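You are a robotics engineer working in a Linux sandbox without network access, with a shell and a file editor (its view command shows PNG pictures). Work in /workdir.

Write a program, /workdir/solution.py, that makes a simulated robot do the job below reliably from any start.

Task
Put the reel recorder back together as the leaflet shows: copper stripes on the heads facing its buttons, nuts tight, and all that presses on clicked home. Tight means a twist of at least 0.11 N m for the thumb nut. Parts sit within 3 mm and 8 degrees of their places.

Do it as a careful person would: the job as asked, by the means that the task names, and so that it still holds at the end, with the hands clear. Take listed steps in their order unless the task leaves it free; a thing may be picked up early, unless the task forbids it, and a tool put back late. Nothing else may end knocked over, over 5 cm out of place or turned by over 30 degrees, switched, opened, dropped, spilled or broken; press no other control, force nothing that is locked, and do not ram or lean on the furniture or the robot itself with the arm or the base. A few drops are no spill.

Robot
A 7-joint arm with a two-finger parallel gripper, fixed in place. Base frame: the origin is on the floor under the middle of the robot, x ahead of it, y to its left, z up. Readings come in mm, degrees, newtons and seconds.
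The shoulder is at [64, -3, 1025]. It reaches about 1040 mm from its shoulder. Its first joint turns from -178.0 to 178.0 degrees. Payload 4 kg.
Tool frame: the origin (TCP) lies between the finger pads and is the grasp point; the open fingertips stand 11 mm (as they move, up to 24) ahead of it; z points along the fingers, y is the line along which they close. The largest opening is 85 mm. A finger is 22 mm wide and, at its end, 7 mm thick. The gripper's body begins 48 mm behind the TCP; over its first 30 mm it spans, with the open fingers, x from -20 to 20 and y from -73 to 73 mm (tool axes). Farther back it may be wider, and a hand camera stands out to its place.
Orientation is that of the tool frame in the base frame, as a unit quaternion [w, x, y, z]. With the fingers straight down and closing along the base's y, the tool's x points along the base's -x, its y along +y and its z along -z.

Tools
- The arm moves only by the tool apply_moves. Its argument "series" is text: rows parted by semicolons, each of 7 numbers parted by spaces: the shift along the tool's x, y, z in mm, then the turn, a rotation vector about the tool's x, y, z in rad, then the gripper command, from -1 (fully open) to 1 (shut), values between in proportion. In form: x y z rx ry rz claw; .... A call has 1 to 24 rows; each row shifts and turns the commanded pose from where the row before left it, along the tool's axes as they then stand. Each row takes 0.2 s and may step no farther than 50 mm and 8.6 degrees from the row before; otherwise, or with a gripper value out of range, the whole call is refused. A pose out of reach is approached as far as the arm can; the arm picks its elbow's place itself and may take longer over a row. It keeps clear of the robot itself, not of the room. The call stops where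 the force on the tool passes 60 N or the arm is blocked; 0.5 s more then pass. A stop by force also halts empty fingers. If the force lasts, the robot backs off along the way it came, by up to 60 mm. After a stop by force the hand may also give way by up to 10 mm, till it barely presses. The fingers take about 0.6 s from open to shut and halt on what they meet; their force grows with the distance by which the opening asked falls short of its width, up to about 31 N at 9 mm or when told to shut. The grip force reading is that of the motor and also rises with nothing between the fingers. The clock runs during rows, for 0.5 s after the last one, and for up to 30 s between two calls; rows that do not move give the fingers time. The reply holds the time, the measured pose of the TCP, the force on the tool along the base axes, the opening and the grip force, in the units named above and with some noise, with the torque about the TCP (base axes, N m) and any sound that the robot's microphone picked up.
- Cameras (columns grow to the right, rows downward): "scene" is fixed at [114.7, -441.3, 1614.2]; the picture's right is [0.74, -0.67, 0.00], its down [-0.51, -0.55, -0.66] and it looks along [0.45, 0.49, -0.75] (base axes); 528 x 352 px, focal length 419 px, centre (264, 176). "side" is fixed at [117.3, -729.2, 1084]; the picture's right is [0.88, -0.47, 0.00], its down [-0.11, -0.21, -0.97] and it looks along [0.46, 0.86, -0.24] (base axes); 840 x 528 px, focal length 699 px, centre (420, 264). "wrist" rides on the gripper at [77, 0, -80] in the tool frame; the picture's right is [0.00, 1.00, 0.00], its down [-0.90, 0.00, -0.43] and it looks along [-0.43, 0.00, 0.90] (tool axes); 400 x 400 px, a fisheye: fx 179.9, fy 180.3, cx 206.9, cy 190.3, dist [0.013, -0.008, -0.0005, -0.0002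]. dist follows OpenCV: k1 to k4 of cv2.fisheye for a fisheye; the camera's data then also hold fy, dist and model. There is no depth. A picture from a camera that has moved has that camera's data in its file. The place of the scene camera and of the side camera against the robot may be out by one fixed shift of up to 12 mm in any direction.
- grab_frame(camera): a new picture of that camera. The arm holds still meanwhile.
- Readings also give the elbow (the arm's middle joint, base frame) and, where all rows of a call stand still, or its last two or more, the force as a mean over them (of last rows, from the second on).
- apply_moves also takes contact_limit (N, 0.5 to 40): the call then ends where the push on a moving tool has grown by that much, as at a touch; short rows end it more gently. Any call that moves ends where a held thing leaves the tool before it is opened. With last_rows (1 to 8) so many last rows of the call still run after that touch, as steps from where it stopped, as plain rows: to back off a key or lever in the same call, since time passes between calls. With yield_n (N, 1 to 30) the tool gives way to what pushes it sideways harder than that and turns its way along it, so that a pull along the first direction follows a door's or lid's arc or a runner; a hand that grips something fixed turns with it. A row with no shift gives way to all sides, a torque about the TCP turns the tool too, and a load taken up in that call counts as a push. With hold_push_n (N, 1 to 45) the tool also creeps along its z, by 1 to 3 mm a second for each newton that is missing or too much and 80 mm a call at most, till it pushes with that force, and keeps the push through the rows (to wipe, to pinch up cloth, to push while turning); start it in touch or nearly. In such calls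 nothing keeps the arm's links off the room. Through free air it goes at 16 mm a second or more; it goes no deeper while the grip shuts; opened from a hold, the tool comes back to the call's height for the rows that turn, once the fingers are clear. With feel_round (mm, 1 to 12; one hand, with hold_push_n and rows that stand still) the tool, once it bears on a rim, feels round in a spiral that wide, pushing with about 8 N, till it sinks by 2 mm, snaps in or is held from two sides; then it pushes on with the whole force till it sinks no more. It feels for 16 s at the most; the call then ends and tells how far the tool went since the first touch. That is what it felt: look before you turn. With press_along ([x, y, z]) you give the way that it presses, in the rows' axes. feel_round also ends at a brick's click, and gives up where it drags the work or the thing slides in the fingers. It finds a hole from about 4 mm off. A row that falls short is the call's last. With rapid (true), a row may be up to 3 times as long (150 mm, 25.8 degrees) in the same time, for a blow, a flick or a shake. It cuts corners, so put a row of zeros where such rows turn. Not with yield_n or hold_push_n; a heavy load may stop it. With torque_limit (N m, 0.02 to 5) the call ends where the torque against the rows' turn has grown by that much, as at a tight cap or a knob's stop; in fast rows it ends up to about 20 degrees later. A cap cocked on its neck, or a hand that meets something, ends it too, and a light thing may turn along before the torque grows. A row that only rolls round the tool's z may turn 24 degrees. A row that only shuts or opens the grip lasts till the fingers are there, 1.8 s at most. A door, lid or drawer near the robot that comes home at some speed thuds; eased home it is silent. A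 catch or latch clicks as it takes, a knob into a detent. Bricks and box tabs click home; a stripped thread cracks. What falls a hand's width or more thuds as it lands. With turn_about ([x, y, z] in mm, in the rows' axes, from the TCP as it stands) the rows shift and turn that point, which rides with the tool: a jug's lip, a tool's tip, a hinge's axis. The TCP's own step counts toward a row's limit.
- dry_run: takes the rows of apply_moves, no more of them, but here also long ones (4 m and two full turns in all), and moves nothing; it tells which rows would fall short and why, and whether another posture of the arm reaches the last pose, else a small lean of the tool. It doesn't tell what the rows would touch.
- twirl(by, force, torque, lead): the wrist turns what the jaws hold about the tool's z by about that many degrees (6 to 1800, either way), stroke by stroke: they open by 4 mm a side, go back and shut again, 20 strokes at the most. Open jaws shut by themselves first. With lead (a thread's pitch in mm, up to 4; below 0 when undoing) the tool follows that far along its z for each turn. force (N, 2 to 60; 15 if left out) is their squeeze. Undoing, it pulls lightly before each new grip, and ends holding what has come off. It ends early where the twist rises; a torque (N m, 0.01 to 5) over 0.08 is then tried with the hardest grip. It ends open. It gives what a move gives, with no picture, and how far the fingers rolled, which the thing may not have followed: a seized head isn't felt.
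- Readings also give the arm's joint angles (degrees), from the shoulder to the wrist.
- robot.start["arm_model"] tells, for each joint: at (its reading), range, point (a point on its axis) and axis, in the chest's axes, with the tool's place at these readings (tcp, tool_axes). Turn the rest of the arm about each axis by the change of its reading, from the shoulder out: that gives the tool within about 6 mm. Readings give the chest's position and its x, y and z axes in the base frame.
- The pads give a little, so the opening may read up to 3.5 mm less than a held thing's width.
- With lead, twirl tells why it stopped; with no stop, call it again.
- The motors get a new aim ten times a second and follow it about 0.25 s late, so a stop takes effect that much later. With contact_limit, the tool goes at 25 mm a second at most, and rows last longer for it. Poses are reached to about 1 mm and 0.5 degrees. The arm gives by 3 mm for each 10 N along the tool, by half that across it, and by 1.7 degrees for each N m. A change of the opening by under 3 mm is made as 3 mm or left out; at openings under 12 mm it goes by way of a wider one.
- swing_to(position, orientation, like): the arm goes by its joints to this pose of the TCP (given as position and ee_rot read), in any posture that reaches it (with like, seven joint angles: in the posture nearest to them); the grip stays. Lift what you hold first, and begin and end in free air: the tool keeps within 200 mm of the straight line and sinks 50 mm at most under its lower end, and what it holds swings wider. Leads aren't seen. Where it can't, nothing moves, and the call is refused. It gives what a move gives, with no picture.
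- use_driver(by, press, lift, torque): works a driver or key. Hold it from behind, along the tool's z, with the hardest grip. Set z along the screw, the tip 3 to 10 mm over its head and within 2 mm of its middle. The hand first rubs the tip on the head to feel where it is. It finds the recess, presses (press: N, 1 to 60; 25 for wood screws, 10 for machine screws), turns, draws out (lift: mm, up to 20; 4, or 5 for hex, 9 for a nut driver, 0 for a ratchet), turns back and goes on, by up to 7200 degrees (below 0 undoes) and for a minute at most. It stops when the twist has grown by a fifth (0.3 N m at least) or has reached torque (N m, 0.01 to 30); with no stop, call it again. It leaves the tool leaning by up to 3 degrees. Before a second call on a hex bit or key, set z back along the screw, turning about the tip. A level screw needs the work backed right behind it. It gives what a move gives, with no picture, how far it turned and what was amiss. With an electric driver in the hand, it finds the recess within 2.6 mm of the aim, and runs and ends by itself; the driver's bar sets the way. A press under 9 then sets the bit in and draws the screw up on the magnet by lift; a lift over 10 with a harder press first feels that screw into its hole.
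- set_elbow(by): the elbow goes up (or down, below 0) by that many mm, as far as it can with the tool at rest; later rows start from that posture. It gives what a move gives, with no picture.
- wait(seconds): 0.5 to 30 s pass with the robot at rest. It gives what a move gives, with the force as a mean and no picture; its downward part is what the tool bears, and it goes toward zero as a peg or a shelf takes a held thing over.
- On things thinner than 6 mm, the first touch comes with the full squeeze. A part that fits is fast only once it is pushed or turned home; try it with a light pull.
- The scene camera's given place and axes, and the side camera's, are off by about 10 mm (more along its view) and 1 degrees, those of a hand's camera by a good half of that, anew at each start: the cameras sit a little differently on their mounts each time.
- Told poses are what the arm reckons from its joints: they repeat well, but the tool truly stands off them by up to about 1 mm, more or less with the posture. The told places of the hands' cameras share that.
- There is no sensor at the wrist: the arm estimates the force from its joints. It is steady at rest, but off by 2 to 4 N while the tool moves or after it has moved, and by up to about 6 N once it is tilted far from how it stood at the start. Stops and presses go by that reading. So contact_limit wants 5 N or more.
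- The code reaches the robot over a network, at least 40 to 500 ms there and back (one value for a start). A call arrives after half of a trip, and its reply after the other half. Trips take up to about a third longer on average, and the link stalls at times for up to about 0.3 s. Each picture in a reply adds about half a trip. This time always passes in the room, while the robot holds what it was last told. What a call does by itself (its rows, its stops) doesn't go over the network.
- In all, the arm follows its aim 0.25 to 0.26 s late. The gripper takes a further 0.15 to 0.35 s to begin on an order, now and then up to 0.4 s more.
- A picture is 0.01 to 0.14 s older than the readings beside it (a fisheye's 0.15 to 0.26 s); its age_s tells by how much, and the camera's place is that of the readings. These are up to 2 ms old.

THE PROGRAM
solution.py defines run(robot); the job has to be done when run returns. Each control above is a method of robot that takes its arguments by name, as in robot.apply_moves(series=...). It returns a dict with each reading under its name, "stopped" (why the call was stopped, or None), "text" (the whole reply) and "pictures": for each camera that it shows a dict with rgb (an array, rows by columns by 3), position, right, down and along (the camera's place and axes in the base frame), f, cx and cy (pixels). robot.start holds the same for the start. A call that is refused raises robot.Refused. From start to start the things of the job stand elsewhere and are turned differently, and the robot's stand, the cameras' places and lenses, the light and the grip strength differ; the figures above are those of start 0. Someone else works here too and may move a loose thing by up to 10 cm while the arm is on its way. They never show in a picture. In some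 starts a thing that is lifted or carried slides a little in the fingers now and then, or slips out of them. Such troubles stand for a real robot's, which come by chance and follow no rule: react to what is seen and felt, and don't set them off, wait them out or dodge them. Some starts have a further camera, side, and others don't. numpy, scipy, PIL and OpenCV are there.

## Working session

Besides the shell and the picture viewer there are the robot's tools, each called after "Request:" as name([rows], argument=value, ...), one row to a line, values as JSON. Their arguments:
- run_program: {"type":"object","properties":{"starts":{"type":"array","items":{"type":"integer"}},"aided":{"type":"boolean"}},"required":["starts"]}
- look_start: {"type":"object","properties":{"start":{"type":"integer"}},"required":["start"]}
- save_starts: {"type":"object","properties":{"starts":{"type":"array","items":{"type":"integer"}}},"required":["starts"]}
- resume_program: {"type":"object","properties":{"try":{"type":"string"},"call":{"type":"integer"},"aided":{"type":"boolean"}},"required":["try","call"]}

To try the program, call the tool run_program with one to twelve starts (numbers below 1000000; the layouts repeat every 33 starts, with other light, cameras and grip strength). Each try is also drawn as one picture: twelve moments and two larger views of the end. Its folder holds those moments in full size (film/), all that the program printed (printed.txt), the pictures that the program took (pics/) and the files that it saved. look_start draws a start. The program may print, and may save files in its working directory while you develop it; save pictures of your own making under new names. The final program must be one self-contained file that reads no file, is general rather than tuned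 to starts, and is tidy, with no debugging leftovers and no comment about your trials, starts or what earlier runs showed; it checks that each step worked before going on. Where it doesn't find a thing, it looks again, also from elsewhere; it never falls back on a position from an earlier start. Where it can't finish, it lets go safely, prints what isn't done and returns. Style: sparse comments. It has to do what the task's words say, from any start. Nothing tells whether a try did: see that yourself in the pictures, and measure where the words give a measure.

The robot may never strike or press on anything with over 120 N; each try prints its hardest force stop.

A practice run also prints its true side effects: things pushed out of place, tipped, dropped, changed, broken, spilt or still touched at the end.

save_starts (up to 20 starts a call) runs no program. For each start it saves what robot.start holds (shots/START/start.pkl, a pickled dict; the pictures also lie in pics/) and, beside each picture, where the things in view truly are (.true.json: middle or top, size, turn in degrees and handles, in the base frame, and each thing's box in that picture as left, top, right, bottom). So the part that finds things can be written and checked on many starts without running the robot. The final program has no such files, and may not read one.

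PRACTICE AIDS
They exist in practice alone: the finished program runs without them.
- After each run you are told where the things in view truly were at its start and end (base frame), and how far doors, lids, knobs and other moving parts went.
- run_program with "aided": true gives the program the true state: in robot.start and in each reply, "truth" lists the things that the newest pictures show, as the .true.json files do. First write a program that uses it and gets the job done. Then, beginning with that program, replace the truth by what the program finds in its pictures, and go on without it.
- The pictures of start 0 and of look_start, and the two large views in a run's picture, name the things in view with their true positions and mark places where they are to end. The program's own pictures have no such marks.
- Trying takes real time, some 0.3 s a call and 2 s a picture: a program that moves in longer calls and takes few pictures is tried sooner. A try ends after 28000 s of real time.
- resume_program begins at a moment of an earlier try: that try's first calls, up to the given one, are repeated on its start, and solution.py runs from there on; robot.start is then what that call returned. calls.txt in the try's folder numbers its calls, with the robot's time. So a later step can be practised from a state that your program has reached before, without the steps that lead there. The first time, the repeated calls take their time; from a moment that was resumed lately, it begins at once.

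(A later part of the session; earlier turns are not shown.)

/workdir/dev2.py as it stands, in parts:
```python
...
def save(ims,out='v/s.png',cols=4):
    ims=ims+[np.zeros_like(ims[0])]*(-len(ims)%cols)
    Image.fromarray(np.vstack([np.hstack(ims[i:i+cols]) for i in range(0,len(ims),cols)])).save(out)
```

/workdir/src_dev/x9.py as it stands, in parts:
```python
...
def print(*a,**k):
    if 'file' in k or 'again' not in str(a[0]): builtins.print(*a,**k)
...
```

Request:
run_program(starts=[107,108,109,110,111,112,113,114,116,117,118,119])

```text
start 107: the program ran to its end; ended at 1789 s after 828 calls; force stops 0; side effects: none; picture: runs/032_start107/film.png
truly, at the start (base frame, mm): reel recorder deck middle [420.0, 0.0, 804.0], turned -90.0 degrees; reel table middle [640.0, 310.0, 745.0], turned -55.0 degrees; full tape reel middle [485.0, 255.0, 767.0], turned -90.0 degrees; guide roller middle [227.0, 428.0, 755.0], turned -146.0 degrees; reel table middle [476.0, -356.0, 754.0], turned 160.0 degrees; empty tape reel middle [485.0, -255.0, 767.0], turned -90.0 degrees; guide roller middle [232.0, -102.0, 755.0], turned 167.0 degrees; pinch roller middle [419.0, -418.0, 755.0], turned -133.0 degrees; reel keeper middle [386.0, 448.0, 759.0], turned -17.0 degrees; control knob middle [381.0, 371.0, 757.0], turned -80.0 degrees; reel keeper middle [234.0, -363.0, 759.0], turned -97.0 degrees; control knob middle [334.0, 376.0, 757.0], turned 85.0 degrees; thumb nut middle [198.0, 303.0, 751.0], turned -88.0 degrees; thumb nut middle [299.0, -319.0, 755.0], turned -121.0 degrees; thumb nut middle [279.0, -185.0, 755.0], turned 107.0 degrees; erase head middle [222.0, 264.0, 759.0], turned 10.0 degrees
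truly, at the end (base frame, mm): reel recorder deck middle [420.0, 0.0, 804.0], turned -90.0 degrees; reel table middle [466.0, 70.0, 829.0], turned -68.0 degrees; full tape reel middle [465.0, 69.0, 840.0], turned -93.0 degrees; guide roller middle [377.0, -115.0, 834.0], turned 144.0 degrees; reel table middle [465.0, -71.0, 829.0], turned -159.0 degrees; empty tape reel middle [465.0, -70.0, 840.0], turned -91.0 degrees; guide roller middle [377.0, 114.0, 834.0], turned -158.0 degrees; pinch roller middle [360.0, -60.0, 834.0], turned -94.0 degrees; reel keeper middle [465.0, 70.0, 857.0], turned -49.0 degrees; control knob middle [325.0, 73.0, 833.0], turned -109.0 degrees; reel keeper middle [465.0, -70.0, 857.0], turned -43.0 degrees; control knob middle [325.0, 118.0, 833.0], turned 65.0 degrees; thumb nut middle [377.0, 115.0, 847.0], turned -47.0 degrees; thumb nut middle [360.0, -60.0, 847.0], turned 14.0 degrees; thumb nut middle [377.0, -115.0, 847.0], turned -177.0 degrees; erase head middle [370.0, 33.0, 834.0], turned -90.0 degrees
thumb nut: the grip on the thumb nut failed; trying again
thumb nut: the arm fell short; trying again
The recorder is together.

start 108: the program ran to its end; ended at 1618 s after 691 calls; force stops 0; side effects: none; picture: runs/032_start108/film.png
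truly, at the start (base frame, mm): reel recorder deck middle [555.0, 27.0, 804.0], turned -90.0 degrees; reel table middle [676.0, 362.0, 754.0], turned 121.0 degrees; full tape reel middle [635.0, 305.0, 767.0], turned -90.0 degrees; guide roller middle [539.0, 443.0, 755.0], turned 17.0 degrees; reel table middle [848.0, -254.0, 745.0], turned -114.0 degrees; empty tape reel middle [635.0, -205.0, 767.0], turned -90.0 degrees; guide roller middle [449.0, -387.0, 755.0], turned -174.0 degrees; pinch roller middle [374.0, 105.0, 755.0], turned 50.0 degrees; reel keeper middle [383.0, 216.0, 759.0], turned 76.0 degrees; control knob middle [362.0, 369.0, 757.0], turned 71.0 degrees; reel keeper middle [379.0, -331.0, 759.0], turned -8.0 degrees; control knob middle [507.0, 328.0, 757.0], turned 160.0 degrees; thumb nut middle [478.0, 529.0, 746.0], turned -97.0 degrees; thumb nut middle [473.0, -195.0, 755.0], turned -85.0 degrees; thumb nut middle [365.0, -125.0, 755.0], turned 112.0 degrees; erase head middle [377.0, 498.0, 759.0], turned 22.0 degrees
truly, at the end (base frame, mm): reel recorder deck middle [555.0, 27.0, 804.0], turned -90.0 degrees; reel table middle [601.0, 97.0, 829.0], turned 102.0 degrees; full tape reel middle [601.0, 96.0, 840.0], turned -83.0 degrees; guide roller middle [513.0, 142.0, 834.0], turned -5.0 degrees; reel table middle [600.0, -43.0, 829.0], turned -71.0 degrees; empty tape reel middle [600.0, -44.0, 840.0], turned -91.0 degrees; guide roller middle [512.0, -88.0, 834.0], turned -140.0 degrees; pinch roller middle [495.0, -33.0, 834.0], turned 38.0 degrees; reel keeper middle [601.0, 97.0, 857.0], turned 59.0 degrees; control knob middle [461.0, 100.0, 833.0], turned 40.0 degrees; reel keeper middle [600.0, -43.0, 857.0], turned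 32.0 degrees; control knob middle [461.0, 145.0, 833.0], turned 141.0 degrees; thumb nut middle [495.0, -33.0, 847.0], turned -96.0 degrees; thumb nut middle [512.0, -88.0, 847.0], turned 15.0 degrees; thumb nut middle [513.0, 142.0, 847.0], turned -121.0 degrees; erase head middle [506.0, 60.0, 834.0], turned -90.0 degrees
The recorder is together.

start 109: the program ran to its end; ended at 1814 s after 863 calls; force stops 0; side effects: none; picture: runs/032_start109/film.png
truly, at the start (base frame, mm): reel recorder deck middle [427.0, 30.0, 804.0], turned -91.0 degrees; reel table middle [576.0, 476.0, 754.0], turned 106.0 degrees; full tape reel middle [495.0, 284.0, 767.0], turned -91.0 degrees; guide roller middle [335.0, 229.0, 755.0], turned -129.0 degrees; reel table middle [583.0, -401.0, 751.0], turned -173.0 degrees; empty tape reel middle [490.0, -226.0, 767.0], turned -91.0 degrees; guide roller middle [414.0, -384.0, 755.0], turned 101.0 degrees; pinch roller middle [291.0, -382.0, 755.0], turned -172.0 degrees; reel keeper middle [227.0, 455.0, 759.0], turned -153.0 degrees; control knob middle [306.0, 475.0, 757.0], turned 62.0 degrees; reel keeper middle [359.0, -254.0, 759.0], turned -119.0 degrees; control knob middle [247.0, 221.0, 757.0], turned -142.0 degrees; thumb nut middle [362.0, 521.0, 746.0], turned -169.0 degrees; thumb nut middle [346.0, -380.0, 755.0], turned 76.0 degrees; thumb nut middle [380.0, -338.0, 755.0], turned -5.0 degrees; erase head middle [199.0, 135.0, 749.0], turned 81.0 degrees
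truly, at the end (base frame, mm): reel recorder deck middle [428.0, 29.0, 804.0], turned -91.0 degrees; reel table middle [474.0, 99.0, 829.0], turned 80.0 degrees; full tape reel middle [473.0, 99.0, 840.0], turned -91.0 degrees; reel table middle [472.0, -40.0, 829.0], turned -157.0 degrees; empty tape reel middle [472.0, -41.0, 840.0], turned -95.0 degrees; guide roller middle [383.0, -85.0, 834.0], turned 141.0 degrees; pinch roller middle [367.0, -30.0, 834.0], turned -116.0 degrees; reel keeper middle [472.0, -41.0, 857.0], turned 131.0 degrees; control knob middle [333.0, 103.0, 833.0], turned 20.0 degrees; reel keeper middle [473.0, 99.0, 857.0], turned -68.0 degrees; control knob middle [334.0, 148.0, 833.0], turned -165.0 degrees; thumb nut middle [386.0, 145.0, 847.0], turned -130.0 degrees; thumb nut middle [367.0, -30.0, 847.0], turned -150.0 degrees; thumb nut middle [383.0, -85.0, 847.0], turned 114.0 degrees; erase head middle [378.0, 63.0, 834.0], turned -91.0 degrees; play head middle [378.0, 27.0, 834.0], turned -91.0 degrees
empty reel: it slipped out of the fingers; trying again
empty reel: the grip on the empty reel failed; trying again
empty reel: the grip on the empty reel failed; trying again
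The recorder is together.

start 110: the program ran to its end; ended at 1898 s after 806 calls; force stops 0; side effects: none; picture: runs/032_start110/film.png
truly, at the start (base frame, mm): reel recorder deck middle [420.0, 0.0, 804.0], turned -90.0 degrees; reel table middle [448.0, 196.0, 754.0], turned 151.0 degrees; full tape reel middle [485.0, 255.0, 767.0], turned -90.0 degrees; guide roller middle [382.0, 441.0, 755.0], turned -159.0 degrees; reel table middle [575.0, -386.0, 752.0], turned 96.0 degrees; empty tape reel middle [485.0, -255.0, 767.0], turned -90.0 degrees; guide roller middle [395.0, -476.0, 746.0], turned 142.0 degrees; pinch roller middle [234.0, -260.0, 755.0], turned -165.0 degrees; reel keeper middle [275.0, 476.0, 750.0], turned -5.0 degrees; control knob middle [254.0, 119.0, 757.0], turned -99.0 degrees; reel keeper middle [404.0, -354.0, 759.0], turned -179.0 degrees; control knob middle [256.0, 168.0, 757.0], turned 3.0 degrees; thumb nut middle [338.0, 472.0, 746.0], turned 124.0 degrees; thumb nut middle [238.0, -156.0, 755.0], turned 61.0 degrees; thumb nut middle [267.0, -7.0, 755.0], turned -84.0 degrees; erase head middle [248.0, 301.0, 759.0], turned -154.0 degrees
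truly, at the end (base frame, mm): reel recorder deck middle [420.0, 0.0, 804.0], turned -90.0 degrees; full tape reel middle [465.0, 70.0, 840.0], turned -92.0 degrees; guide roller middle [377.0, 115.0, 834.0], turned 169.0 degrees; reel table middle [465.0, -70.0, 829.0], turned 86.0 degrees; empty tape reel middle [466.0, -70.0, 840.0], turned -89.0 degrees; guide roller middle [377.0, -115.0, 834.0], turned -148.0 degrees; pinch roller middle [360.0, -60.0, 834.0], turned -117.0 degrees; reel keeper middle [465.0, -70.0, 857.0], turned -104.0 degrees; control knob middle [325.0, 118.0, 833.0], turned -108.0 degrees; reel keeper middle [465.0, 70.0, 857.0], turned -119.0 degrees; control knob middle [325.0, 73.0, 833.0], turned -3.0 degrees; thumb nut middle [360.0, -60.0, 847.0], turned 110.0 degrees; thumb nut middle [377.0, -115.0, 847.0], turned -176.0 degrees; thumb nut middle [377.0, 115.0, 847.0], turned -141.0 degrees; erase head middle [370.0, 33.0, 834.0], turned -90.0 degrees; play head middle [370.0, -3.0, 834.0], turned -90.0 degrees
The recorder is together.

start 111: the program ran to its end; ended at 1606 s after 657 calls; force stops 0; side effects: none; picture: runs/032_start111/film.png
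truly, at the start (base frame, mm): reel recorder deck middle [520.0, 150.0, 804.0], turned -90.0 degrees; reel table middle [656.0, 568.0, 754.0], turned -49.0 degrees; full tape reel middle [585.0, 405.0, 767.0], turned -90.0 degrees; guide roller middle [495.0, 539.0, 755.0], turned -9.0 degrees; reel table middle [632.0, -209.0, 754.0], turned 77.0 degrees; empty tape reel middle [585.0, -105.0, 767.0], turned -90.0 degrees; guide roller middle [335.0, 12.0, 755.0], turned 92.0 degrees; pinch roller middle [375.0, -238.0, 755.0], turned -132.0 degrees; reel keeper middle [451.0, 626.0, 750.0], turned 0.0 degrees; control knob middle [333.0, 184.0, 757.0], turned 96.0 degrees; reel keeper middle [441.0, -290.0, 759.0], turned 47.0 degrees; control knob middle [315.0, 369.0, 757.0], turned 152.0 degrees; thumb nut middle [414.0, 565.0, 755.0], turned 93.0 degrees; thumb nut middle [514.0, -199.0, 755.0], turned 178.0 degrees; thumb nut middle [370.0, 123.0, 755.0], turned 44.0 degrees; erase head middle [317.0, 589.0, 759.0], turned -123.0 degrees
truly, at the end (base frame, mm): reel recorder deck middle [520.0, 150.0, 804.0], turned -90.0 degrees; reel table middle [566.0, 221.0, 829.0], turned -43.0 degrees; full tape reel middle [566.0, 220.0, 840.0], turned -91.0 degrees; guide roller middle [478.0, 265.0, 834.0], turned -39.0 degrees; reel table middle [565.0, 80.0, 829.0], turned 106.0 degrees; empty tape reel middle [566.0, 80.0, 840.0], turned -90.0 degrees; guide roller middle [477.0, 35.0, 834.0], turned 92.0 degrees; pinch roller middle [460.0, 90.0, 834.0], turned -79.0 degrees; reel keeper middle [565.0, 220.0, 857.0], turned -18.0 degrees; control knob middle [425.0, 268.0, 833.0], turned 96.0 degrees; reel keeper middle [565.0, 80.0, 857.0], turned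 104.0 degrees; control knob middle [425.0, 223.0, 833.0], turned 132.0 degrees; thumb nut middle [460.0, 90.0, 847.0], turned 135.0 degrees; thumb nut middle [477.0, 35.0, 847.0], turned -64.0 degrees; thumb nut middle [477.0, 265.0, 847.0], turned 175.0 degrees; erase head middle [470.0, 183.0, 834.0], turned -90.0 degrees
red cap: the red cap is no longer where it lay; trying again
The recorder is together.

start 112: the program ran to its end; ended at 1767 s after 797 calls; force stops 0; side effects: none; picture: runs/032_start112/film.png
truly, at the start (base frame, mm): reel recorder deck middle [420.0, 0.0, 804.0], turned -90.0 degrees; reel table middle [472.0, 368.0, 754.0], turned 83.0 degrees; full tape reel middle [485.0, 255.0, 767.0], turned -90.0 degrees; guide roller middle [194.0, 203.0, 748.0], turned 96.0 degrees; reel table middle [537.0, -423.0, 754.0], turned 45.0 degrees; empty tape reel middle [485.0, -255.0, 767.0], turned -90.0 degrees; guide roller middle [266.0, -403.0, 755.0], turned -93.0 degrees; pinch roller middle [200.0, -215.0, 751.0], turned -165.0 degrees; reel keeper middle [400.0, 357.0, 759.0], turned -169.0 degrees; control knob middle [292.0, 413.0, 757.0], turned 106.0 degrees; reel keeper middle [305.0, -425.0, 759.0], turned -65.0 degrees; control knob middle [215.0, 286.0, 757.0], turned 65.0 degrees; thumb nut middle [222.0, 432.0, 755.0], turned -83.0 degrees; thumb nut middle [276.0, -326.0, 755.0], turned -95.0 degrees; thumb nut middle [396.0, -294.0, 755.0], turned 87.0 degrees; erase head middle [357.0, 180.0, 759.0], turned 130.0 degrees
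truly, at the end (base frame, mm): reel recorder deck middle [420.0, 0.0, 804.0], turned -90.0 degrees; reel table middle [466.0, 70.0, 829.0], turned 50.0 degrees; full tape reel middle [465.0, 69.0, 840.0], turned -89.0 degrees; guide roller middle [377.0, 115.0, 834.0], turned 128.0 degrees; reel table middle [465.0, -71.0, 829.0], turned 66.0 degrees; empty tape reel middle [465.0, -70.0, 840.0], turned -88.0 degrees; guide roller middle [377.0, -116.0, 834.0], turned -36.0 degrees; pinch roller middle [360.0, -61.0, 834.0], turned 178.0 degrees; reel keeper middle [465.0, 70.0, 857.0], turned 165.0 degrees; control knob middle [325.0, 73.0, 833.0], turned 61.0 degrees; reel keeper middle [465.0, -70.0, 857.0], turned -26.0 degrees; control knob middle [325.0, 118.0, 833.0], turned 37.0 degrees; thumb nut middle [377.0, 115.0, 847.0], turned -44.0 degrees; thumb nut middle [360.0, -60.0, 847.0], turned 46.0 degrees; thumb nut middle [377.0, -115.0, 847.0], turned -170.0 degrees; play head middle [370.0, -3.0, 834.0], turned -90.0 degrees
green cap: the green cap is no longer where it lay; trying again
green cap: the green cap lies otherwise than it seemed; trying again
The recorder is together.

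start 113: the program ran to its end; ended at 1689 s after 752 calls; force stops 0; side effects: none; picture: runs/032_start113/film.png
truly, at the start (base frame, mm): reel recorder deck middle [573.0, 177.0, 804.0], turned -90.0 degrees; reel table middle [718.0, 605.0, 754.0], turned -22.0 degrees; full tape reel middle [640.0, 432.0, 767.0], turned -90.0 degrees; guide roller middle [350.0, 390.0, 746.0], turned 54.0 degrees; reel table middle [690.0, -186.0, 754.0], turned -77.0 degrees; empty tape reel middle [636.0, -78.0, 767.0], turned -90.0 degrees; guide roller middle [421.0, -112.0, 755.0], turned 118.0 degrees; pinch roller middle [437.0, -267.0, 755.0], turned 159.0 degrees; reel keeper middle [380.0, 578.0, 759.0], turned 133.0 degrees; control knob middle [375.0, 531.0, 757.0], turned -174.0 degrees; reel keeper middle [436.0, -169.0, 759.0], turned 24.0 degrees; control knob middle [410.0, 624.0, 757.0], turned 155.0 degrees; thumb nut middle [350.0, 324.0, 746.0], turned 37.0 degrees; thumb nut middle [377.0, -7.0, 755.0], turned 109.0 degrees; thumb nut middle [401.0, 100.0, 755.0], turned 63.0 degrees; erase head middle [549.0, 470.0, 759.0], turned 52.0 degrees
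truly, at the end (base frame, mm): reel recorder deck middle [573.0, 178.0, 804.0], turned -90.0 degrees; reel table middle [619.0, 247.0, 829.0], turned -27.0 degrees; full tape reel middle [619.0, 247.0, 840.0], turned -88.0 degrees; guide roller middle [532.0, 293.0, 834.0], turned 85.0 degrees; reel table middle [618.0, 108.0, 829.0], turned -51.0 degrees; empty tape reel middle [618.0, 108.0, 840.0], turned -91.0 degrees; guide roller middle [529.0, 63.0, 834.0], turned 149.0 degrees; pinch roller middle [513.0, 118.0, 834.0], turned -151.0 degrees; reel keeper middle [619.0, 247.0, 857.0], turned 107.0 degrees; control knob middle [479.0, 296.0, 833.0], turned 150.0 degrees; reel keeper middle [618.0, 107.0, 857.0], turned 66.0 degrees; control knob middle [479.0, 251.0, 833.0], turned 129.0 degrees; thumb nut middle [531.0, 293.0, 847.0], turned 171.0 degrees; thumb nut middle [513.0, 118.0, 847.0], turned -136.0 degrees; thumb nut middle [530.0, 63.0, 847.0], turned 147.0 degrees; play head middle [523.0, 175.0, 834.0], turned -90.0 degrees
The recorder is together.

start 114: the program ran to its end; ended at 1816 s after 874 calls; force stops 0; side effects: none; picture: runs/032_start114/film.png
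truly, at the start (base frame, mm): reel recorder deck middle [450.0, 159.0, 804.0], turned 177.0 degrees; reel table middle [617.0, 554.0, 754.0], turned 3.0 degrees; full tape reel middle [585.0, 382.0, 767.0], turned -91.0 degrees; guide roller middle [366.0, 414.0, 755.0], turned 92.0 degrees; reel table middle [650.0, -330.0, 754.0], turned 65.0 degrees; empty tape reel middle [580.0, -128.0, 767.0], turned -91.0 degrees; guide roller middle [332.0, -2.0, 755.0], turned -84.0 degrees; pinch roller middle [462.0, -114.0, 755.0], turned -15.0 degrees; reel keeper middle [427.0, 458.0, 759.0], turned -98.0 degrees; control knob middle [495.0, 574.0, 757.0], turned 103.0 degrees; reel keeper middle [360.0, -54.0, 759.0], turned -91.0 degrees; control knob middle [324.0, 480.0, 757.0], turned -59.0 degrees; thumb nut middle [359.0, 571.0, 755.0], turned -34.0 degrees; thumb nut middle [333.0, -108.0, 755.0], turned -81.0 degrees; thumb nut middle [410.0, -264.0, 755.0], turned 0.0 degrees; erase head middle [317.0, 369.0, 759.0], turned 84.0 degrees
truly, at the end (base frame, mm): reel recorder deck middle [450.0, 159.0, 804.0], turned 177.0 degrees; reel table middle [517.0, 110.0, 829.0], turned -16.0 degrees; full tape reel middle [518.0, 110.0, 840.0], turned 6.0 degrees; guide roller middle [567.0, 195.0, 834.0], turned 67.0 degrees; reel table middle [377.0, 117.0, 829.0], turned 115.0 degrees; empty tape reel middle [378.0, 117.0, 840.0], turned 4.0 degrees; guide roller middle [337.0, 207.0, 834.0], turned 19.0 degrees; pinch roller middle [393.0, 221.0, 834.0], turned 52.0 degrees; reel keeper middle [377.0, 118.0, 857.0], turned -121.0 degrees; control knob middle [573.0, 247.0, 833.0], turned 87.0 degrees; reel keeper middle [517.0, 110.0, 857.0], turned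 -131.0 degrees; control knob middle [528.0, 250.0, 833.0], turned -89.0 degrees; thumb nut middle [337.0, 208.0, 847.0], turned 36.0 degrees; thumb nut middle [567.0, 195.0, 847.0], turned 61.0 degrees; thumb nut middle [393.0, 222.0, 847.0], turned -171.0 degrees; erase head middle [485.0, 207.0, 834.0], turned 177.0 degrees
guide roller: the guide roller lies otherwise than it seemed; trying again
full reel: it slipped out of the fingers; trying again
reel keeper: it has shifted in the fingers; trying again
reel keeper: the reel keeper lies otherwise than it seemed; trying again
The recorder is together.

start 116: the program ran to its end; ended at 1726 s after 761 calls; force stops 0; side effects: none; picture: runs/032_start116/film.png
truly, at the start (base frame, mm): reel recorder deck middle [429.0, 174.0, 804.0], turned -91.0 degrees; reel table middle [563.0, 504.0, 754.0], turned 148.0 degrees; full tape reel middle [496.0, 429.0, 767.0], turned -91.0 degrees; guide roller middle [334.0, 445.0, 755.0], turned -67.0 degrees; reel table middle [503.0, -17.0, 754.0], turned 23.0 degrees; empty tape reel middle [491.0, -81.0, 767.0], turned -91.0 degrees; guide roller middle [325.0, -175.0, 755.0], turned -137.0 degrees; pinch roller middle [260.0, 21.0, 755.0], turned 134.0 degrees; reel keeper middle [237.0, 513.0, 759.0], turned -55.0 degrees; control knob middle [275.0, 343.0, 757.0], turned 89.0 degrees; reel keeper middle [389.0, -33.0, 759.0], turned 123.0 degrees; control knob middle [235.0, 466.0, 757.0], turned 13.0 degrees; thumb nut middle [404.0, 525.0, 755.0], turned -62.0 degrees; thumb nut middle [232.0, -163.0, 755.0], turned -131.0 degrees; thumb nut middle [324.0, -40.0, 755.0], turned 85.0 degrees; erase head middle [259.0, 413.0, 759.0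], turned 44.0 degrees
truly, at the end (base frame, mm): reel recorder deck middle [429.0, 174.0, 804.0], turned -91.0 degrees; reel table middle [473.0, 104.0, 829.0], turned 123.0 degrees; full tape reel middle [475.0, 244.0, 840.0], turned -92.0 degrees; reel table middle [474.0, 244.0, 829.0], turned 105.0 degrees; empty tape reel middle [473.0, 104.0, 840.0], turned -88.0 degrees; guide roller middle [384.0, 60.0, 834.0], turned -86.0 degrees; pinch roller middle [368.0, 116.0, 834.0], turned 135.0 degrees; reel keeper middle [473.0, 104.0, 857.0], turned -106.0 degrees; control knob middle [335.0, 293.0, 833.0], turned 118.0 degrees; reel keeper middle [474.0, 244.0, 857.0], turned -153.0 degrees; control knob middle [334.0, 248.0, 833.0], turned -16.0 degrees; thumb nut middle [387.0, 290.0, 847.0], turned 15.0 degrees; thumb nut middle [368.0, 115.0, 847.0], turned 32.0 degrees; thumb nut middle [384.0, 60.0, 847.0], turned -165.0 degrees; erase head middle [379.0, 208.0, 834.0], turned -91.0 degrees; play head middle [379.0, 172.0, 834.0], turned -91.0 degrees
reel table: it slipped out of the fingers; trying again
The recorder is together.

start 117: the program ran to its end; ended at 1541 s after 676 calls; force stops 0; side effects: none; picture: runs/032_start117/film.png
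truly, at the start (base frame, mm): reel recorder deck middle [469.0, 118.0, 804.0], turned 92.0 degrees; reel table middle [624.0, 537.0, 754.0], turned -165.0 degrees; full tape reel middle [635.0, 355.0, 767.0], turned -90.0 degrees; reel table middle [635.0, -34.0, 754.0], turned 18.0 degrees; empty tape reel middle [635.0, -155.0, 767.0], turned -90.0 degrees; guide roller middle [449.0, -213.0, 755.0], turned 53.0 degrees; pinch roller middle [469.0, -79.0, 755.0], turned 100.0 degrees; reel keeper middle [514.0, 437.0, 759.0], turned 51.0 degrees; control knob middle [443.0, 571.0, 753.0], turned 161.0 degrees; reel keeper middle [379.0, -82.0, 759.0], turned 87.0 degrees; control knob middle [386.0, 533.0, 757.0], turned 25.0 degrees; thumb nut middle [450.0, 500.0, 755.0], turned -139.0 degrees; thumb nut middle [521.0, -124.0, 755.0], turned -113.0 degrees; thumb nut middle [521.0, -378.0, 746.0], turned 71.0 degrees; erase head middle [496.0, 306.0, 759.0], turned -157.0 degrees; play head middle [536.0, 548.0, 759.0], turned 142.0 degrees
truly, at the end (base frame, mm): reel recorder deck middle [469.0, 118.0, 804.0], turned 92.0 degrees; reel table middle [422.0, 186.0, 829.0], turned -155.0 degrees; full tape reel middle [427.0, 47.0, 840.0], turned -88.0 degrees; reel table middle [427.0, 47.0, 829.0], turned 24.0 degrees; empty tape reel middle [422.0, 187.0, 840.0], turned -88.0 degrees; guide roller middle [516.0, 4.0, 834.0], turned 89.0 degrees; pinch roller middle [528.0, 180.0, 834.0], turned -178.0 degrees; reel keeper middle [422.0, 186.0, 857.0], turned 47.0 degrees; control knob middle [567.0, 48.0, 833.0], turned 94.0 degrees; reel keeper middle [427.0, 46.0, 857.0], turned 154.0 degrees; control knob middle [568.0, 3.0, 833.0], turned -27.0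 degrees; thumb nut middle [508.0, 234.0, 847.0], turned -70.0 degrees; thumb nut middle [516.0, 4.0, 847.0], turned 1.0 degrees; thumb nut middle [527.0, 180.0, 847.0], turned -110.0 degrees; play head middle [519.0, 123.0, 834.0], turned 92.0 degrees; head cover middle [520.0, 105.0, 838.0], turned -88.0 degrees
The recorder is together.

start 118: the program ran to its end; ended at 1515 s after 706 calls; force stops 0; side effects: none; picture: runs/032_start118/film.png
truly, at the start (base frame, mm): reel recorder deck middle [620.0, 150.0, 804.0], turned -90.0 degrees; reel table middle [786.0, 406.0, 750.0], turned 36.0 degrees; full tape reel middle [685.0, 405.0, 767.0], turned -90.0 degrees; guide roller middle [476.0, 416.0, 755.0], turned 167.0 degrees; reel table middle [645.0, -243.0, 754.0], turned -4.0 degrees; empty tape reel middle [685.0, -105.0, 767.0], turned -90.0 degrees; guide roller middle [434.0, -214.0, 755.0], turned -96.0 degrees; pinch roller middle [548.0, -188.0, 755.0], turned -116.0 degrees; reel keeper middle [398.0, 432.0, 750.0], turned 74.0 degrees; control knob middle [613.0, 600.0, 757.0], turned -124.0 degrees; reel keeper middle [514.0, -104.0, 759.0], turned -64.0 degrees; control knob middle [459.0, 258.0, 757.0], turned -92.0 degrees; thumb nut middle [429.0, 478.0, 755.0], turned 127.0 degrees; thumb nut middle [430.0, -111.0, 755.0], turned -97.0 degrees; thumb nut middle [461.0, 187.0, 755.0], turned 104.0 degrees; erase head middle [429.0, 519.0, 759.0], turned -17.0 degrees
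truly, at the end (base frame, mm): reel recorder deck middle [620.0, 150.0, 804.0], turned -90.0 degrees; full tape reel middle [665.0, 220.0, 840.0], turned -91.0 degrees; guide roller middle [577.0, 265.0, 834.0], turned 141.0 degrees; reel table middle [665.0, 80.0, 829.0], turned 35.0 degrees; empty tape reel middle [665.0, 80.0, 840.0], turned -88.0 degrees; guide roller middle [577.0, 35.0, 834.0], turned -65.0 degrees; pinch roller middle [560.0, 90.0, 834.0], turned -75.0 degrees; reel keeper middle [665.0, 220.0, 857.0], turned 35.0 degrees; control knob middle [525.0, 223.0, 833.0], turned -128.0 degrees; reel keeper middle [665.0, 80.0, 857.0], turned -40.0 degrees; control knob middle [525.0, 268.0, 833.0], turned -82.0 degrees; thumb nut middle [560.0, 90.0, 847.0], turned 165.0 degrees; thumb nut middle [577.0, 35.0, 847.0], turned 20.0 degrees; thumb nut middle [577.0, 265.0, 847.0], turned -149.0 degrees; erase head middle [570.0, 183.0, 834.0], turned -91.0 degrees; play head middle [570.0, 147.0, 834.0], turned -91.0 degrees
The recorder is together.

start 119: the program ran to its end; ended at 1846 s after 780 calls; force stops 0; side effects: none; picture: runs/032_start119/film.png
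truly, at the start (base frame, mm): reel recorder deck middle [482.0, 90.0, 804.0], turned 88.0 degrees; reel table middle [614.0, 428.0, 754.0], turned 119.0 degrees; full tape reel middle [585.0, 355.0, 767.0], turned -90.0 degrees; guide roller middle [525.0, 579.0, 746.0], turned 130.0 degrees; reel table middle [588.0, -374.0, 751.0], turned 79.0 degrees; empty tape reel middle [585.0, -155.0, 767.0], turned -90.0 degrees; guide roller middle [370.0, -123.0, 755.0], turned 33.0 degrees; pinch roller middle [391.0, -341.0, 755.0], turned 168.0 degrees; reel keeper middle [297.0, 427.0, 750.0], turned 85.0 degrees; control knob middle [449.0, 578.0, 748.0], turned -136.0 degrees; reel keeper middle [415.0, -90.0, 759.0], turned 38.0 degrees; control knob middle [321.0, 553.0, 757.0], turned 9.0 degrees; thumb nut middle [488.0, 526.0, 755.0], turned -9.0 degrees; thumb nut middle [468.0, -251.0, 755.0], turned -110.0 degrees; thumb nut middle [327.0, -139.0, 755.0], turned 44.0 degrees; erase head middle [376.0, 475.0, 759.0], turned -131.0 degrees
truly, at the end (base frame, mm): reel recorder deck middle [482.0, 90.0, 804.0], turned 88.0 degrees; reel table middle [440.0, 162.0, 829.0], turned 106.0 degrees; full tape reel middle [435.0, 21.0, 840.0], turned -93.0 degrees; guide roller middle [529.0, 203.0, 834.0], turned 87.0 degrees; reel table middle [435.0, 22.0, 829.0], turned 164.0 degrees; empty tape reel middle [440.0, 161.0, 840.0], turned -94.0 degrees; guide roller middle [521.0, -26.0, 834.0], turned 66.0 degrees; pinch roller middle [544.0, 148.0, 834.0], turned -139.0 degrees; reel keeper middle [440.0, 162.0, 857.0], turned -73.0 degrees; control knob middle [573.0, -31.0, 833.0], turned 138.0 degrees; reel keeper middle [435.0, 22.0, 857.0], turned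 124.0 degrees; control knob middle [575.0, 14.0, 833.0], turned -62.0 degrees; thumb nut middle [529.0, 203.0, 847.0], turned 66.0 degrees; thumb nut middle [544.0, 148.0, 847.0], turned 28.0 degrees; thumb nut middle [521.0, -27.0, 847.0], turned 166.0 degrees; erase head middle [531.0, 55.0, 834.0], turned 88.0 degrees
guide roller: the grip on the guide roller failed; trying again
guide roller: the guide roller is no longer where it lay; trying again
red cap: the red cap is no longer where it lay; trying again
The recorder is together.
```

```bash
cd /workdir && md5sum solution.py && wc solution.py && ls -d runs/032* && ls runs/032_start107 runs/032_start107/film && cat runs/032_start107/printed.txt | tail -40
```

```text
76912c26ed13e2a518e556f08c13b8c5  solution.py
 1949 11708 95806 solution.py
runs/032_start107
runs/032_start108
runs/032_start109
runs/032_start110
runs/032_start111
runs/032_start112
runs/032_start113
runs/032_start114
runs/032_start116
runs/032_start117
runs/032_start118
runs/032_start119
runs/032_start107:
calls.txt
film
film.png
pics
printed.txt
solution.py

runs/032_start107/film:
00_0s.png
01_41s.png
02_89s.png
03_159s.png
04_247s.png
05_342s.png
06_530s.png
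07_759s.png
08_1046s.png
09_1267s.png
10_1559s.png
11_1789s.png
thumb nut: the grip on the thumb nut failed; trying again
thumb nut: the arm fell short; trying again
The recorder is together.
```

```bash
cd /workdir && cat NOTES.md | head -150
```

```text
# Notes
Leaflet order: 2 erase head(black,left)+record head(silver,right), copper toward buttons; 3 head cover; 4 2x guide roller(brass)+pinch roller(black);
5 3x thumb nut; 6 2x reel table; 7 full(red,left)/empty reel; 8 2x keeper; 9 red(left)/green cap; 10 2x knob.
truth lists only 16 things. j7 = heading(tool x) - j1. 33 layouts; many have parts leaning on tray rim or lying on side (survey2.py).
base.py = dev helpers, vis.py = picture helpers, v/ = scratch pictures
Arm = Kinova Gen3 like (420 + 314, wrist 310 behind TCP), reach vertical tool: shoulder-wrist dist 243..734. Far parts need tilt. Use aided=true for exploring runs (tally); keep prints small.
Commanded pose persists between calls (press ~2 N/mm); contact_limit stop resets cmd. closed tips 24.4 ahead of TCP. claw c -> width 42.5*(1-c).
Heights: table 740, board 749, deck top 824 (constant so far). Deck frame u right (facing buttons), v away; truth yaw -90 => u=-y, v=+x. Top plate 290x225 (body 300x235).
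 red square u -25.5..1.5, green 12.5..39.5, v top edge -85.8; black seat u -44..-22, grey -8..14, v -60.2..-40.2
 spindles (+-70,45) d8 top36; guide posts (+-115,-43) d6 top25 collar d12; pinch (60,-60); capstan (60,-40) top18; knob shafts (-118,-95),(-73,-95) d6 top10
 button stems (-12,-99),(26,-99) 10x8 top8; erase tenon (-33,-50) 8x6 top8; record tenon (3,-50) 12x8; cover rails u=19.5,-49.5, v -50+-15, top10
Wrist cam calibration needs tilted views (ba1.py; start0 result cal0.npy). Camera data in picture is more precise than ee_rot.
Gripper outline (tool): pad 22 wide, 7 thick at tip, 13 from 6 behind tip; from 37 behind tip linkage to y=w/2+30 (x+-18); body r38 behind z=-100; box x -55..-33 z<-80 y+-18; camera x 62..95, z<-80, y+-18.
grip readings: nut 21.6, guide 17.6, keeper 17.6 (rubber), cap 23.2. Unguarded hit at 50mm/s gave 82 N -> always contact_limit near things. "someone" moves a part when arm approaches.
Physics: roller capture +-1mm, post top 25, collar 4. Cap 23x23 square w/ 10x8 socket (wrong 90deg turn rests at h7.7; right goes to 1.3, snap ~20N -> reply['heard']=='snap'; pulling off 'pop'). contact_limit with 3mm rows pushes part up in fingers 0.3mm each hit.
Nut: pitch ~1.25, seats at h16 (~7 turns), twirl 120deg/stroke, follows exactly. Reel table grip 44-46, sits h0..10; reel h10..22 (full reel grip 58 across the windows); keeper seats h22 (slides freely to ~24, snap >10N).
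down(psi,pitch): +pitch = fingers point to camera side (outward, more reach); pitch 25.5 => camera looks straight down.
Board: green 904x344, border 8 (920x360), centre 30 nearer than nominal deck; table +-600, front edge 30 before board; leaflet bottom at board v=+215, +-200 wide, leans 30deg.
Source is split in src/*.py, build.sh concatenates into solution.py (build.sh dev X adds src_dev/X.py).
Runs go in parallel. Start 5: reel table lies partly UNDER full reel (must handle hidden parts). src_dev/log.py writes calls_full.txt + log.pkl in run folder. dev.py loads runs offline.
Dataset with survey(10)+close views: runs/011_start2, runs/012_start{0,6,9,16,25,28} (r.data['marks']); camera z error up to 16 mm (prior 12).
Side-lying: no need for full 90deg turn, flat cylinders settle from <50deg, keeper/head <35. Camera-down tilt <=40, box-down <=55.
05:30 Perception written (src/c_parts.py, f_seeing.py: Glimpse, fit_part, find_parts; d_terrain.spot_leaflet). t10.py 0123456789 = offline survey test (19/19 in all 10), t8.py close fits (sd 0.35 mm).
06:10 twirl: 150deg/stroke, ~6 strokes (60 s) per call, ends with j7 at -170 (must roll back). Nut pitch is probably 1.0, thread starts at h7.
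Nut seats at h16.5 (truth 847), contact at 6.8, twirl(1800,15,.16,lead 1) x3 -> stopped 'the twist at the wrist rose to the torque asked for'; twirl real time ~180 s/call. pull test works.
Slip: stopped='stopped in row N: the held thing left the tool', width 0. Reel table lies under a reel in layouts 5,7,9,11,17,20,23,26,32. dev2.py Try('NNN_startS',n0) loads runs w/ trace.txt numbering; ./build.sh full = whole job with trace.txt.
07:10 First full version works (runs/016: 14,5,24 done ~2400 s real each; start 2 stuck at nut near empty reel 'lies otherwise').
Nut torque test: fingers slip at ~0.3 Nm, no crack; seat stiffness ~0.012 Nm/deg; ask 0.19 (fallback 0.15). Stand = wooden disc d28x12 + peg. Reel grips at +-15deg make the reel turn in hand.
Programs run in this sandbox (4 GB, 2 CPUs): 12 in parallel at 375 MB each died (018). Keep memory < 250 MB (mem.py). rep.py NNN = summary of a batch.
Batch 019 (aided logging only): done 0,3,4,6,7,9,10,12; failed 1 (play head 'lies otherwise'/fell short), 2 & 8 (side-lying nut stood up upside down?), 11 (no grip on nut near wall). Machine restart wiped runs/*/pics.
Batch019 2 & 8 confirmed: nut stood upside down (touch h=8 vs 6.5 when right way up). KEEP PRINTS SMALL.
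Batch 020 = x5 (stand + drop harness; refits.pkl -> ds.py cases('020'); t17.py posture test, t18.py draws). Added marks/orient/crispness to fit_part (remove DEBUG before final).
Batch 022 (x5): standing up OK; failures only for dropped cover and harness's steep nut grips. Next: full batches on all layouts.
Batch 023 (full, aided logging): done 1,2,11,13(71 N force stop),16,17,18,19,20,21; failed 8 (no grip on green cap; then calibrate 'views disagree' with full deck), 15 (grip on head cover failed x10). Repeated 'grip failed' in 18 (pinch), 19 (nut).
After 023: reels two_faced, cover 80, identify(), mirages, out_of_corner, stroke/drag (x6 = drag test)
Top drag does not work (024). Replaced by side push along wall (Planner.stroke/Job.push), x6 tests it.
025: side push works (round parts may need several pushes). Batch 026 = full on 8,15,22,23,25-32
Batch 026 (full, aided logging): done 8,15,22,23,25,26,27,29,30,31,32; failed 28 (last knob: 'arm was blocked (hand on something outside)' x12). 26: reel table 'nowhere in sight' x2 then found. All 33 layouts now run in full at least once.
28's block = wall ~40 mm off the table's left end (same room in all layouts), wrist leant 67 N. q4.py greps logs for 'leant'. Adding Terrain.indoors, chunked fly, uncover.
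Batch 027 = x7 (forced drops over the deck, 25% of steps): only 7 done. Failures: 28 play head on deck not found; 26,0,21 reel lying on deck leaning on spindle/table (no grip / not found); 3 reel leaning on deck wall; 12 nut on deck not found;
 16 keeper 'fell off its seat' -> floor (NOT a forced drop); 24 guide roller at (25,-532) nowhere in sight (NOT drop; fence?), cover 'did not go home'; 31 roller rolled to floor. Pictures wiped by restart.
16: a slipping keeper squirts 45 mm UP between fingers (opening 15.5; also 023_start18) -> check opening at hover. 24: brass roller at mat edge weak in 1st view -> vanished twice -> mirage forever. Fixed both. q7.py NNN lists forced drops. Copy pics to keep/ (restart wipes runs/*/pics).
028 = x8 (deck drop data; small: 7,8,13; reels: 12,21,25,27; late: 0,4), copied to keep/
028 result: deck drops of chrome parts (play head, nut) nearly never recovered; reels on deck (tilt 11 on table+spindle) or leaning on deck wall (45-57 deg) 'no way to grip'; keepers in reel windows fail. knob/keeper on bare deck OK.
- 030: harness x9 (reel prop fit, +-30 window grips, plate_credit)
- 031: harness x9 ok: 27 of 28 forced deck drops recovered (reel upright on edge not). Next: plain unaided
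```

View /workdir/runs/032_start107/film.png

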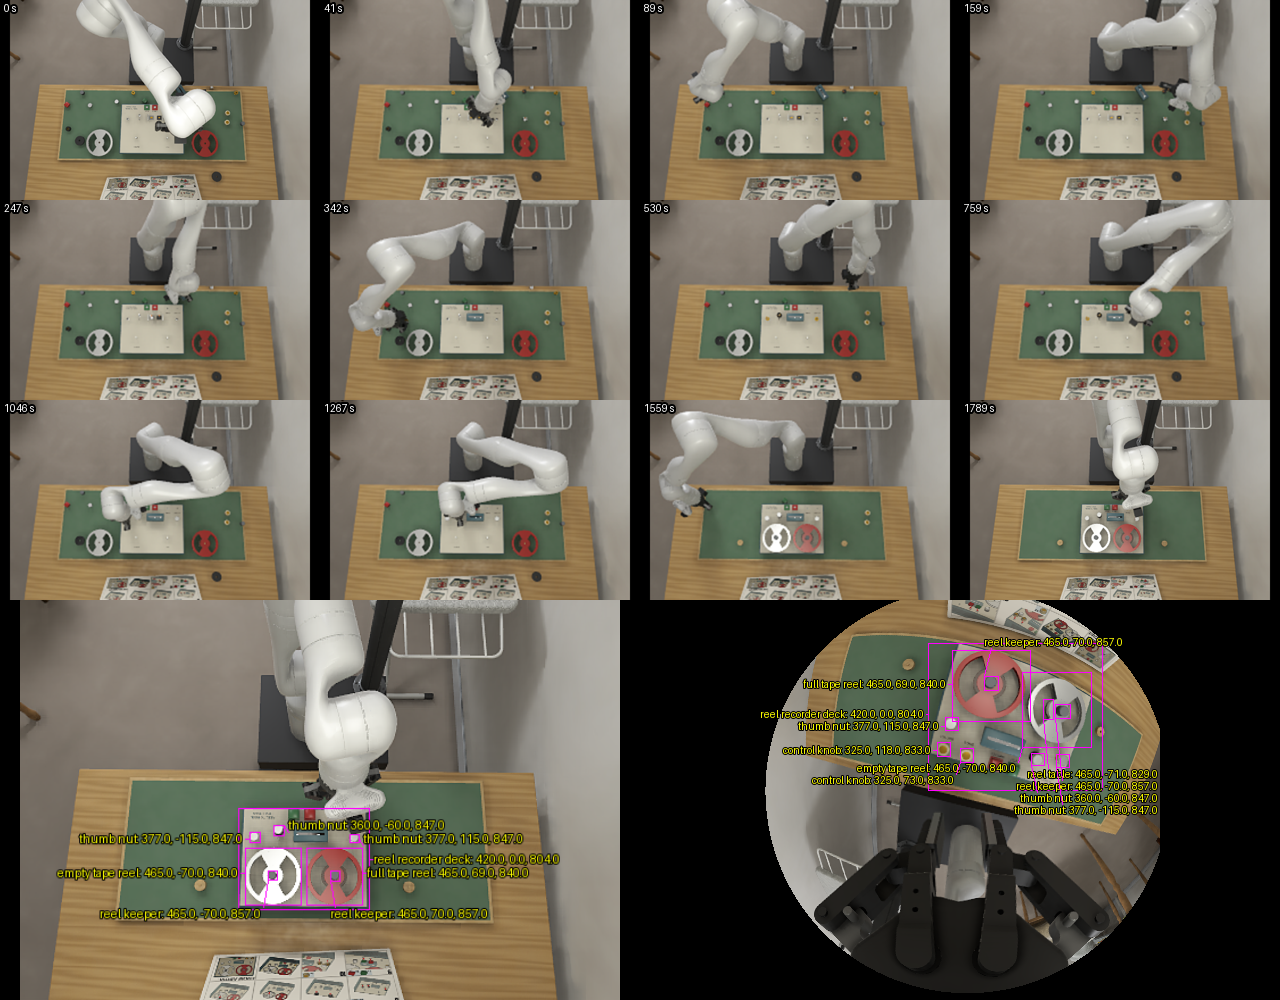

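```bash
cd /workdir && python3 -c "
from PIL import Image
import glob
for d in sorted(glob.glob('runs/032*')):
    print(d, Image.open(d+'/film.png').size, len(glob.glob(d+'/pics/*.png')), sorted(glob.glob(d+'/pics/*.png'))[-2:])
"; head -c 1500 runs/032_start107/calls.txt; tail -n 8 runs/032_start107/calls.txt | cut -c1-250
```

```text
runs/032_start107 (1280, 1000) 123 ['runs/032_start107/pics/874_wrist.png', 'runs/032_start107/pics/882_wrist.png']
runs/032_start108 (1280, 1000) 105 ['runs/032_start108/pics/731_wrist.png', 'runs/032_start108/pics/739_wrist.png']
runs/032_start109 (1280, 1000) 129 ['runs/032_start109/pics/906_wrist.png', 'runs/032_start109/pics/915_wrist.png']
runs/032_start110 (1280, 1000) 112 ['runs/032_start110/pics/847_wrist.png', 'runs/032_start110/pics/856_wrist.png']
runs/032_start111 (1280, 1000) 99 ['runs/032_start111/pics/698_wrist.png', 'runs/032_start111/pics/706_wrist.png']
runs/032_start112 (1280, 1000) 118 ['runs/032_start112/pics/839_wrist.png', 'runs/032_start112/pics/849_wrist.png']
runs/032_start113 (1280, 1000) 112 ['runs/032_start113/pics/795_wrist.png', 'runs/032_start113/pics/804_wrist.png']
runs/032_start114 (1280, 1000) 132 ['runs/032_start114/pics/917_wrist.png', 'runs/032_start114/pics/926_wrist.png']
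runs/032_start116 (1280, 1000) 110 ['runs/032_start116/pics/803_wrist.png', 'runs/032_start116/pics/811_wrist.png']
runs/032_start117 (1280, 1000) 97 ['runs/032_start117/pics/706_wrist.png', 'runs/032_start117/pics/717_wrist.png']
runs/032_start118 (1280, 1000) 103 ['runs/032_start118/pics/744_wrist.png', 'runs/032_start118/pics/753_wrist.png']
runs/032_start119 (1280, 1000) 116 ['runs/032_start119/pics/826_wrist.png', 'runs/032_start119/pics/835_wrist.png']
1 1.0 s apply_moves
2 8.9 s swing_to
3 9.9 s apply_moves
4 10.0 s grab_frame
5 13.3 s apply_moves
6 13.4 s grab_frame
7 18.9 s apply_moves
8 19.0 s grab_frame
9 22.5 s dry_run
10 24.7 s apply_moves
11 26.7 s apply_moves
12 26.8 s grab_frame
13 27.0 s dry_run
14 29.0 s apply_moves
15 29.1 s grab_frame
16 29.3 s dry_run
17 30.9 s apply_moves
18 31.0 s grab_frame
19 31.2 s dry_run
20 33.2 s apply_moves
21 35.0 s apply_moves
22 35.9 s set_elbow
23 36.0 s grab_frame
24 36.2 s dry_run
25 38.2 s apply_moves
26 39.1 s set_elbow
27 41.0 s apply_moves
28 41.9 s set_elbow
29 42.0 s grab_frame
30 42.2 s dry_run
31 44.6 s apply_moves
32 45.5 s set_elbow
33 47.9 s apply_moves
34 50.1 s apply_moves
35 52.3 s apply_moves
36 52.4 s grab_frame
37 52.6 s dry_run
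38 54.5 s apply_moves
39 55.4 s set_elbow
40 55.5 s grab_frame
41 55.7 s dry_run
42 57.7 s apply_moves
43 59.5 s apply_moves
44 59.6 s grab_frame
45 62.4 s dry_run
46 65.2 s apply_moves
47 67.2 s apply_moves
48 67.2 s grab_frame
49 67.5 s dry_run
50 69.8 s apply_moves
51 69.9 s grab_frame
52 70.1 s dry_run
53 72.5 s apply_moves
54 72.6 s grab_frame
55 72.8 s dry_run
56 75.2 s apply_moves
57 76.2 s set_elbow
58 78.4 s apply_moves
59 79.3 s set_elbow
60 79.4 s grab_frame
61 79.6 s dry_run
62 81.4 s apply_moves
63 83.4 s set_elbow
64 85.2 s apply_moves
65 86.8 s set_elbow
66 86.9 s grab_frame
67 87.1 s dry_run
68 88.7 s apply_moves
69 88.8 s grab_frame
70 89.0 s dry_run
71 91.8 s apply_moves
72 91.9 s grab_frame
73 92.1 s dry_run
74 94.3 s821 1773.0 s grab_frame
822 1774.0 s apply_moves
823 1775.9 s apply_moves
824 1783.5 s apply_moves
825 1785.0 s apply_moves
826 1786.4 s apply_moves
827 1787.4 s apply_moves
828 1789.2 s apply_moves
```

```bash
cd /workdir && mkdir -p v && python3 -c "
from PIL import Image, ImageDraw
import glob
ds=sorted(glob.glob('runs/032*'))
M=Image.new('RGB',(4*400,3*400))
M2=Image.new('RGB',(4*400,3*400))
for i,d in enumerate(ds):
    im=Image.open(d+'/film.png').crop((760,600,1160,1000))
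    ImageDraw.Draw(im).text((4,4),d[-8:],fill='white')
    M.paste(im,(i%4*400,i//4*400))
    im=Image.open(sorted(glob.glob(d+'/pics/*_wrist.png'))[-1]).convert('RGB')
    ImageDraw.Draw(im).text((4,4),d[-8:],fill='white')
    M2.paste(im,(i%4*400,i//4*400))
    print(d, Image.open(sorted(glob.glob(d+'/film/*.png'))[-1]).size)
M.save('v/end032.png'); M2.save('v/last032.png')
"; ls runs/032_start107/pics | tail
```

```text
runs/032_start107 (640, 400)
runs/032_start108 (640, 400)
runs/032_start109 (640, 400)
runs/032_start110 (640, 400)
runs/032_start111 (640, 400)
runs/032_start112 (640, 400)
runs/032_start113 (640, 400)
runs/032_start114 (640, 400)
runs/032_start116 (640, 400)
runs/032_start117 (640, 400)
runs/032_start118 (640, 400)
runs/032_start119 (640, 400)
853_wrist.json
853_wrist.png
861_wrist.json
861_wrist.png
871_wrist.json
871_wrist.png
874_wrist.json
874_wrist.png
882_wrist.json
882_wrist.png
```

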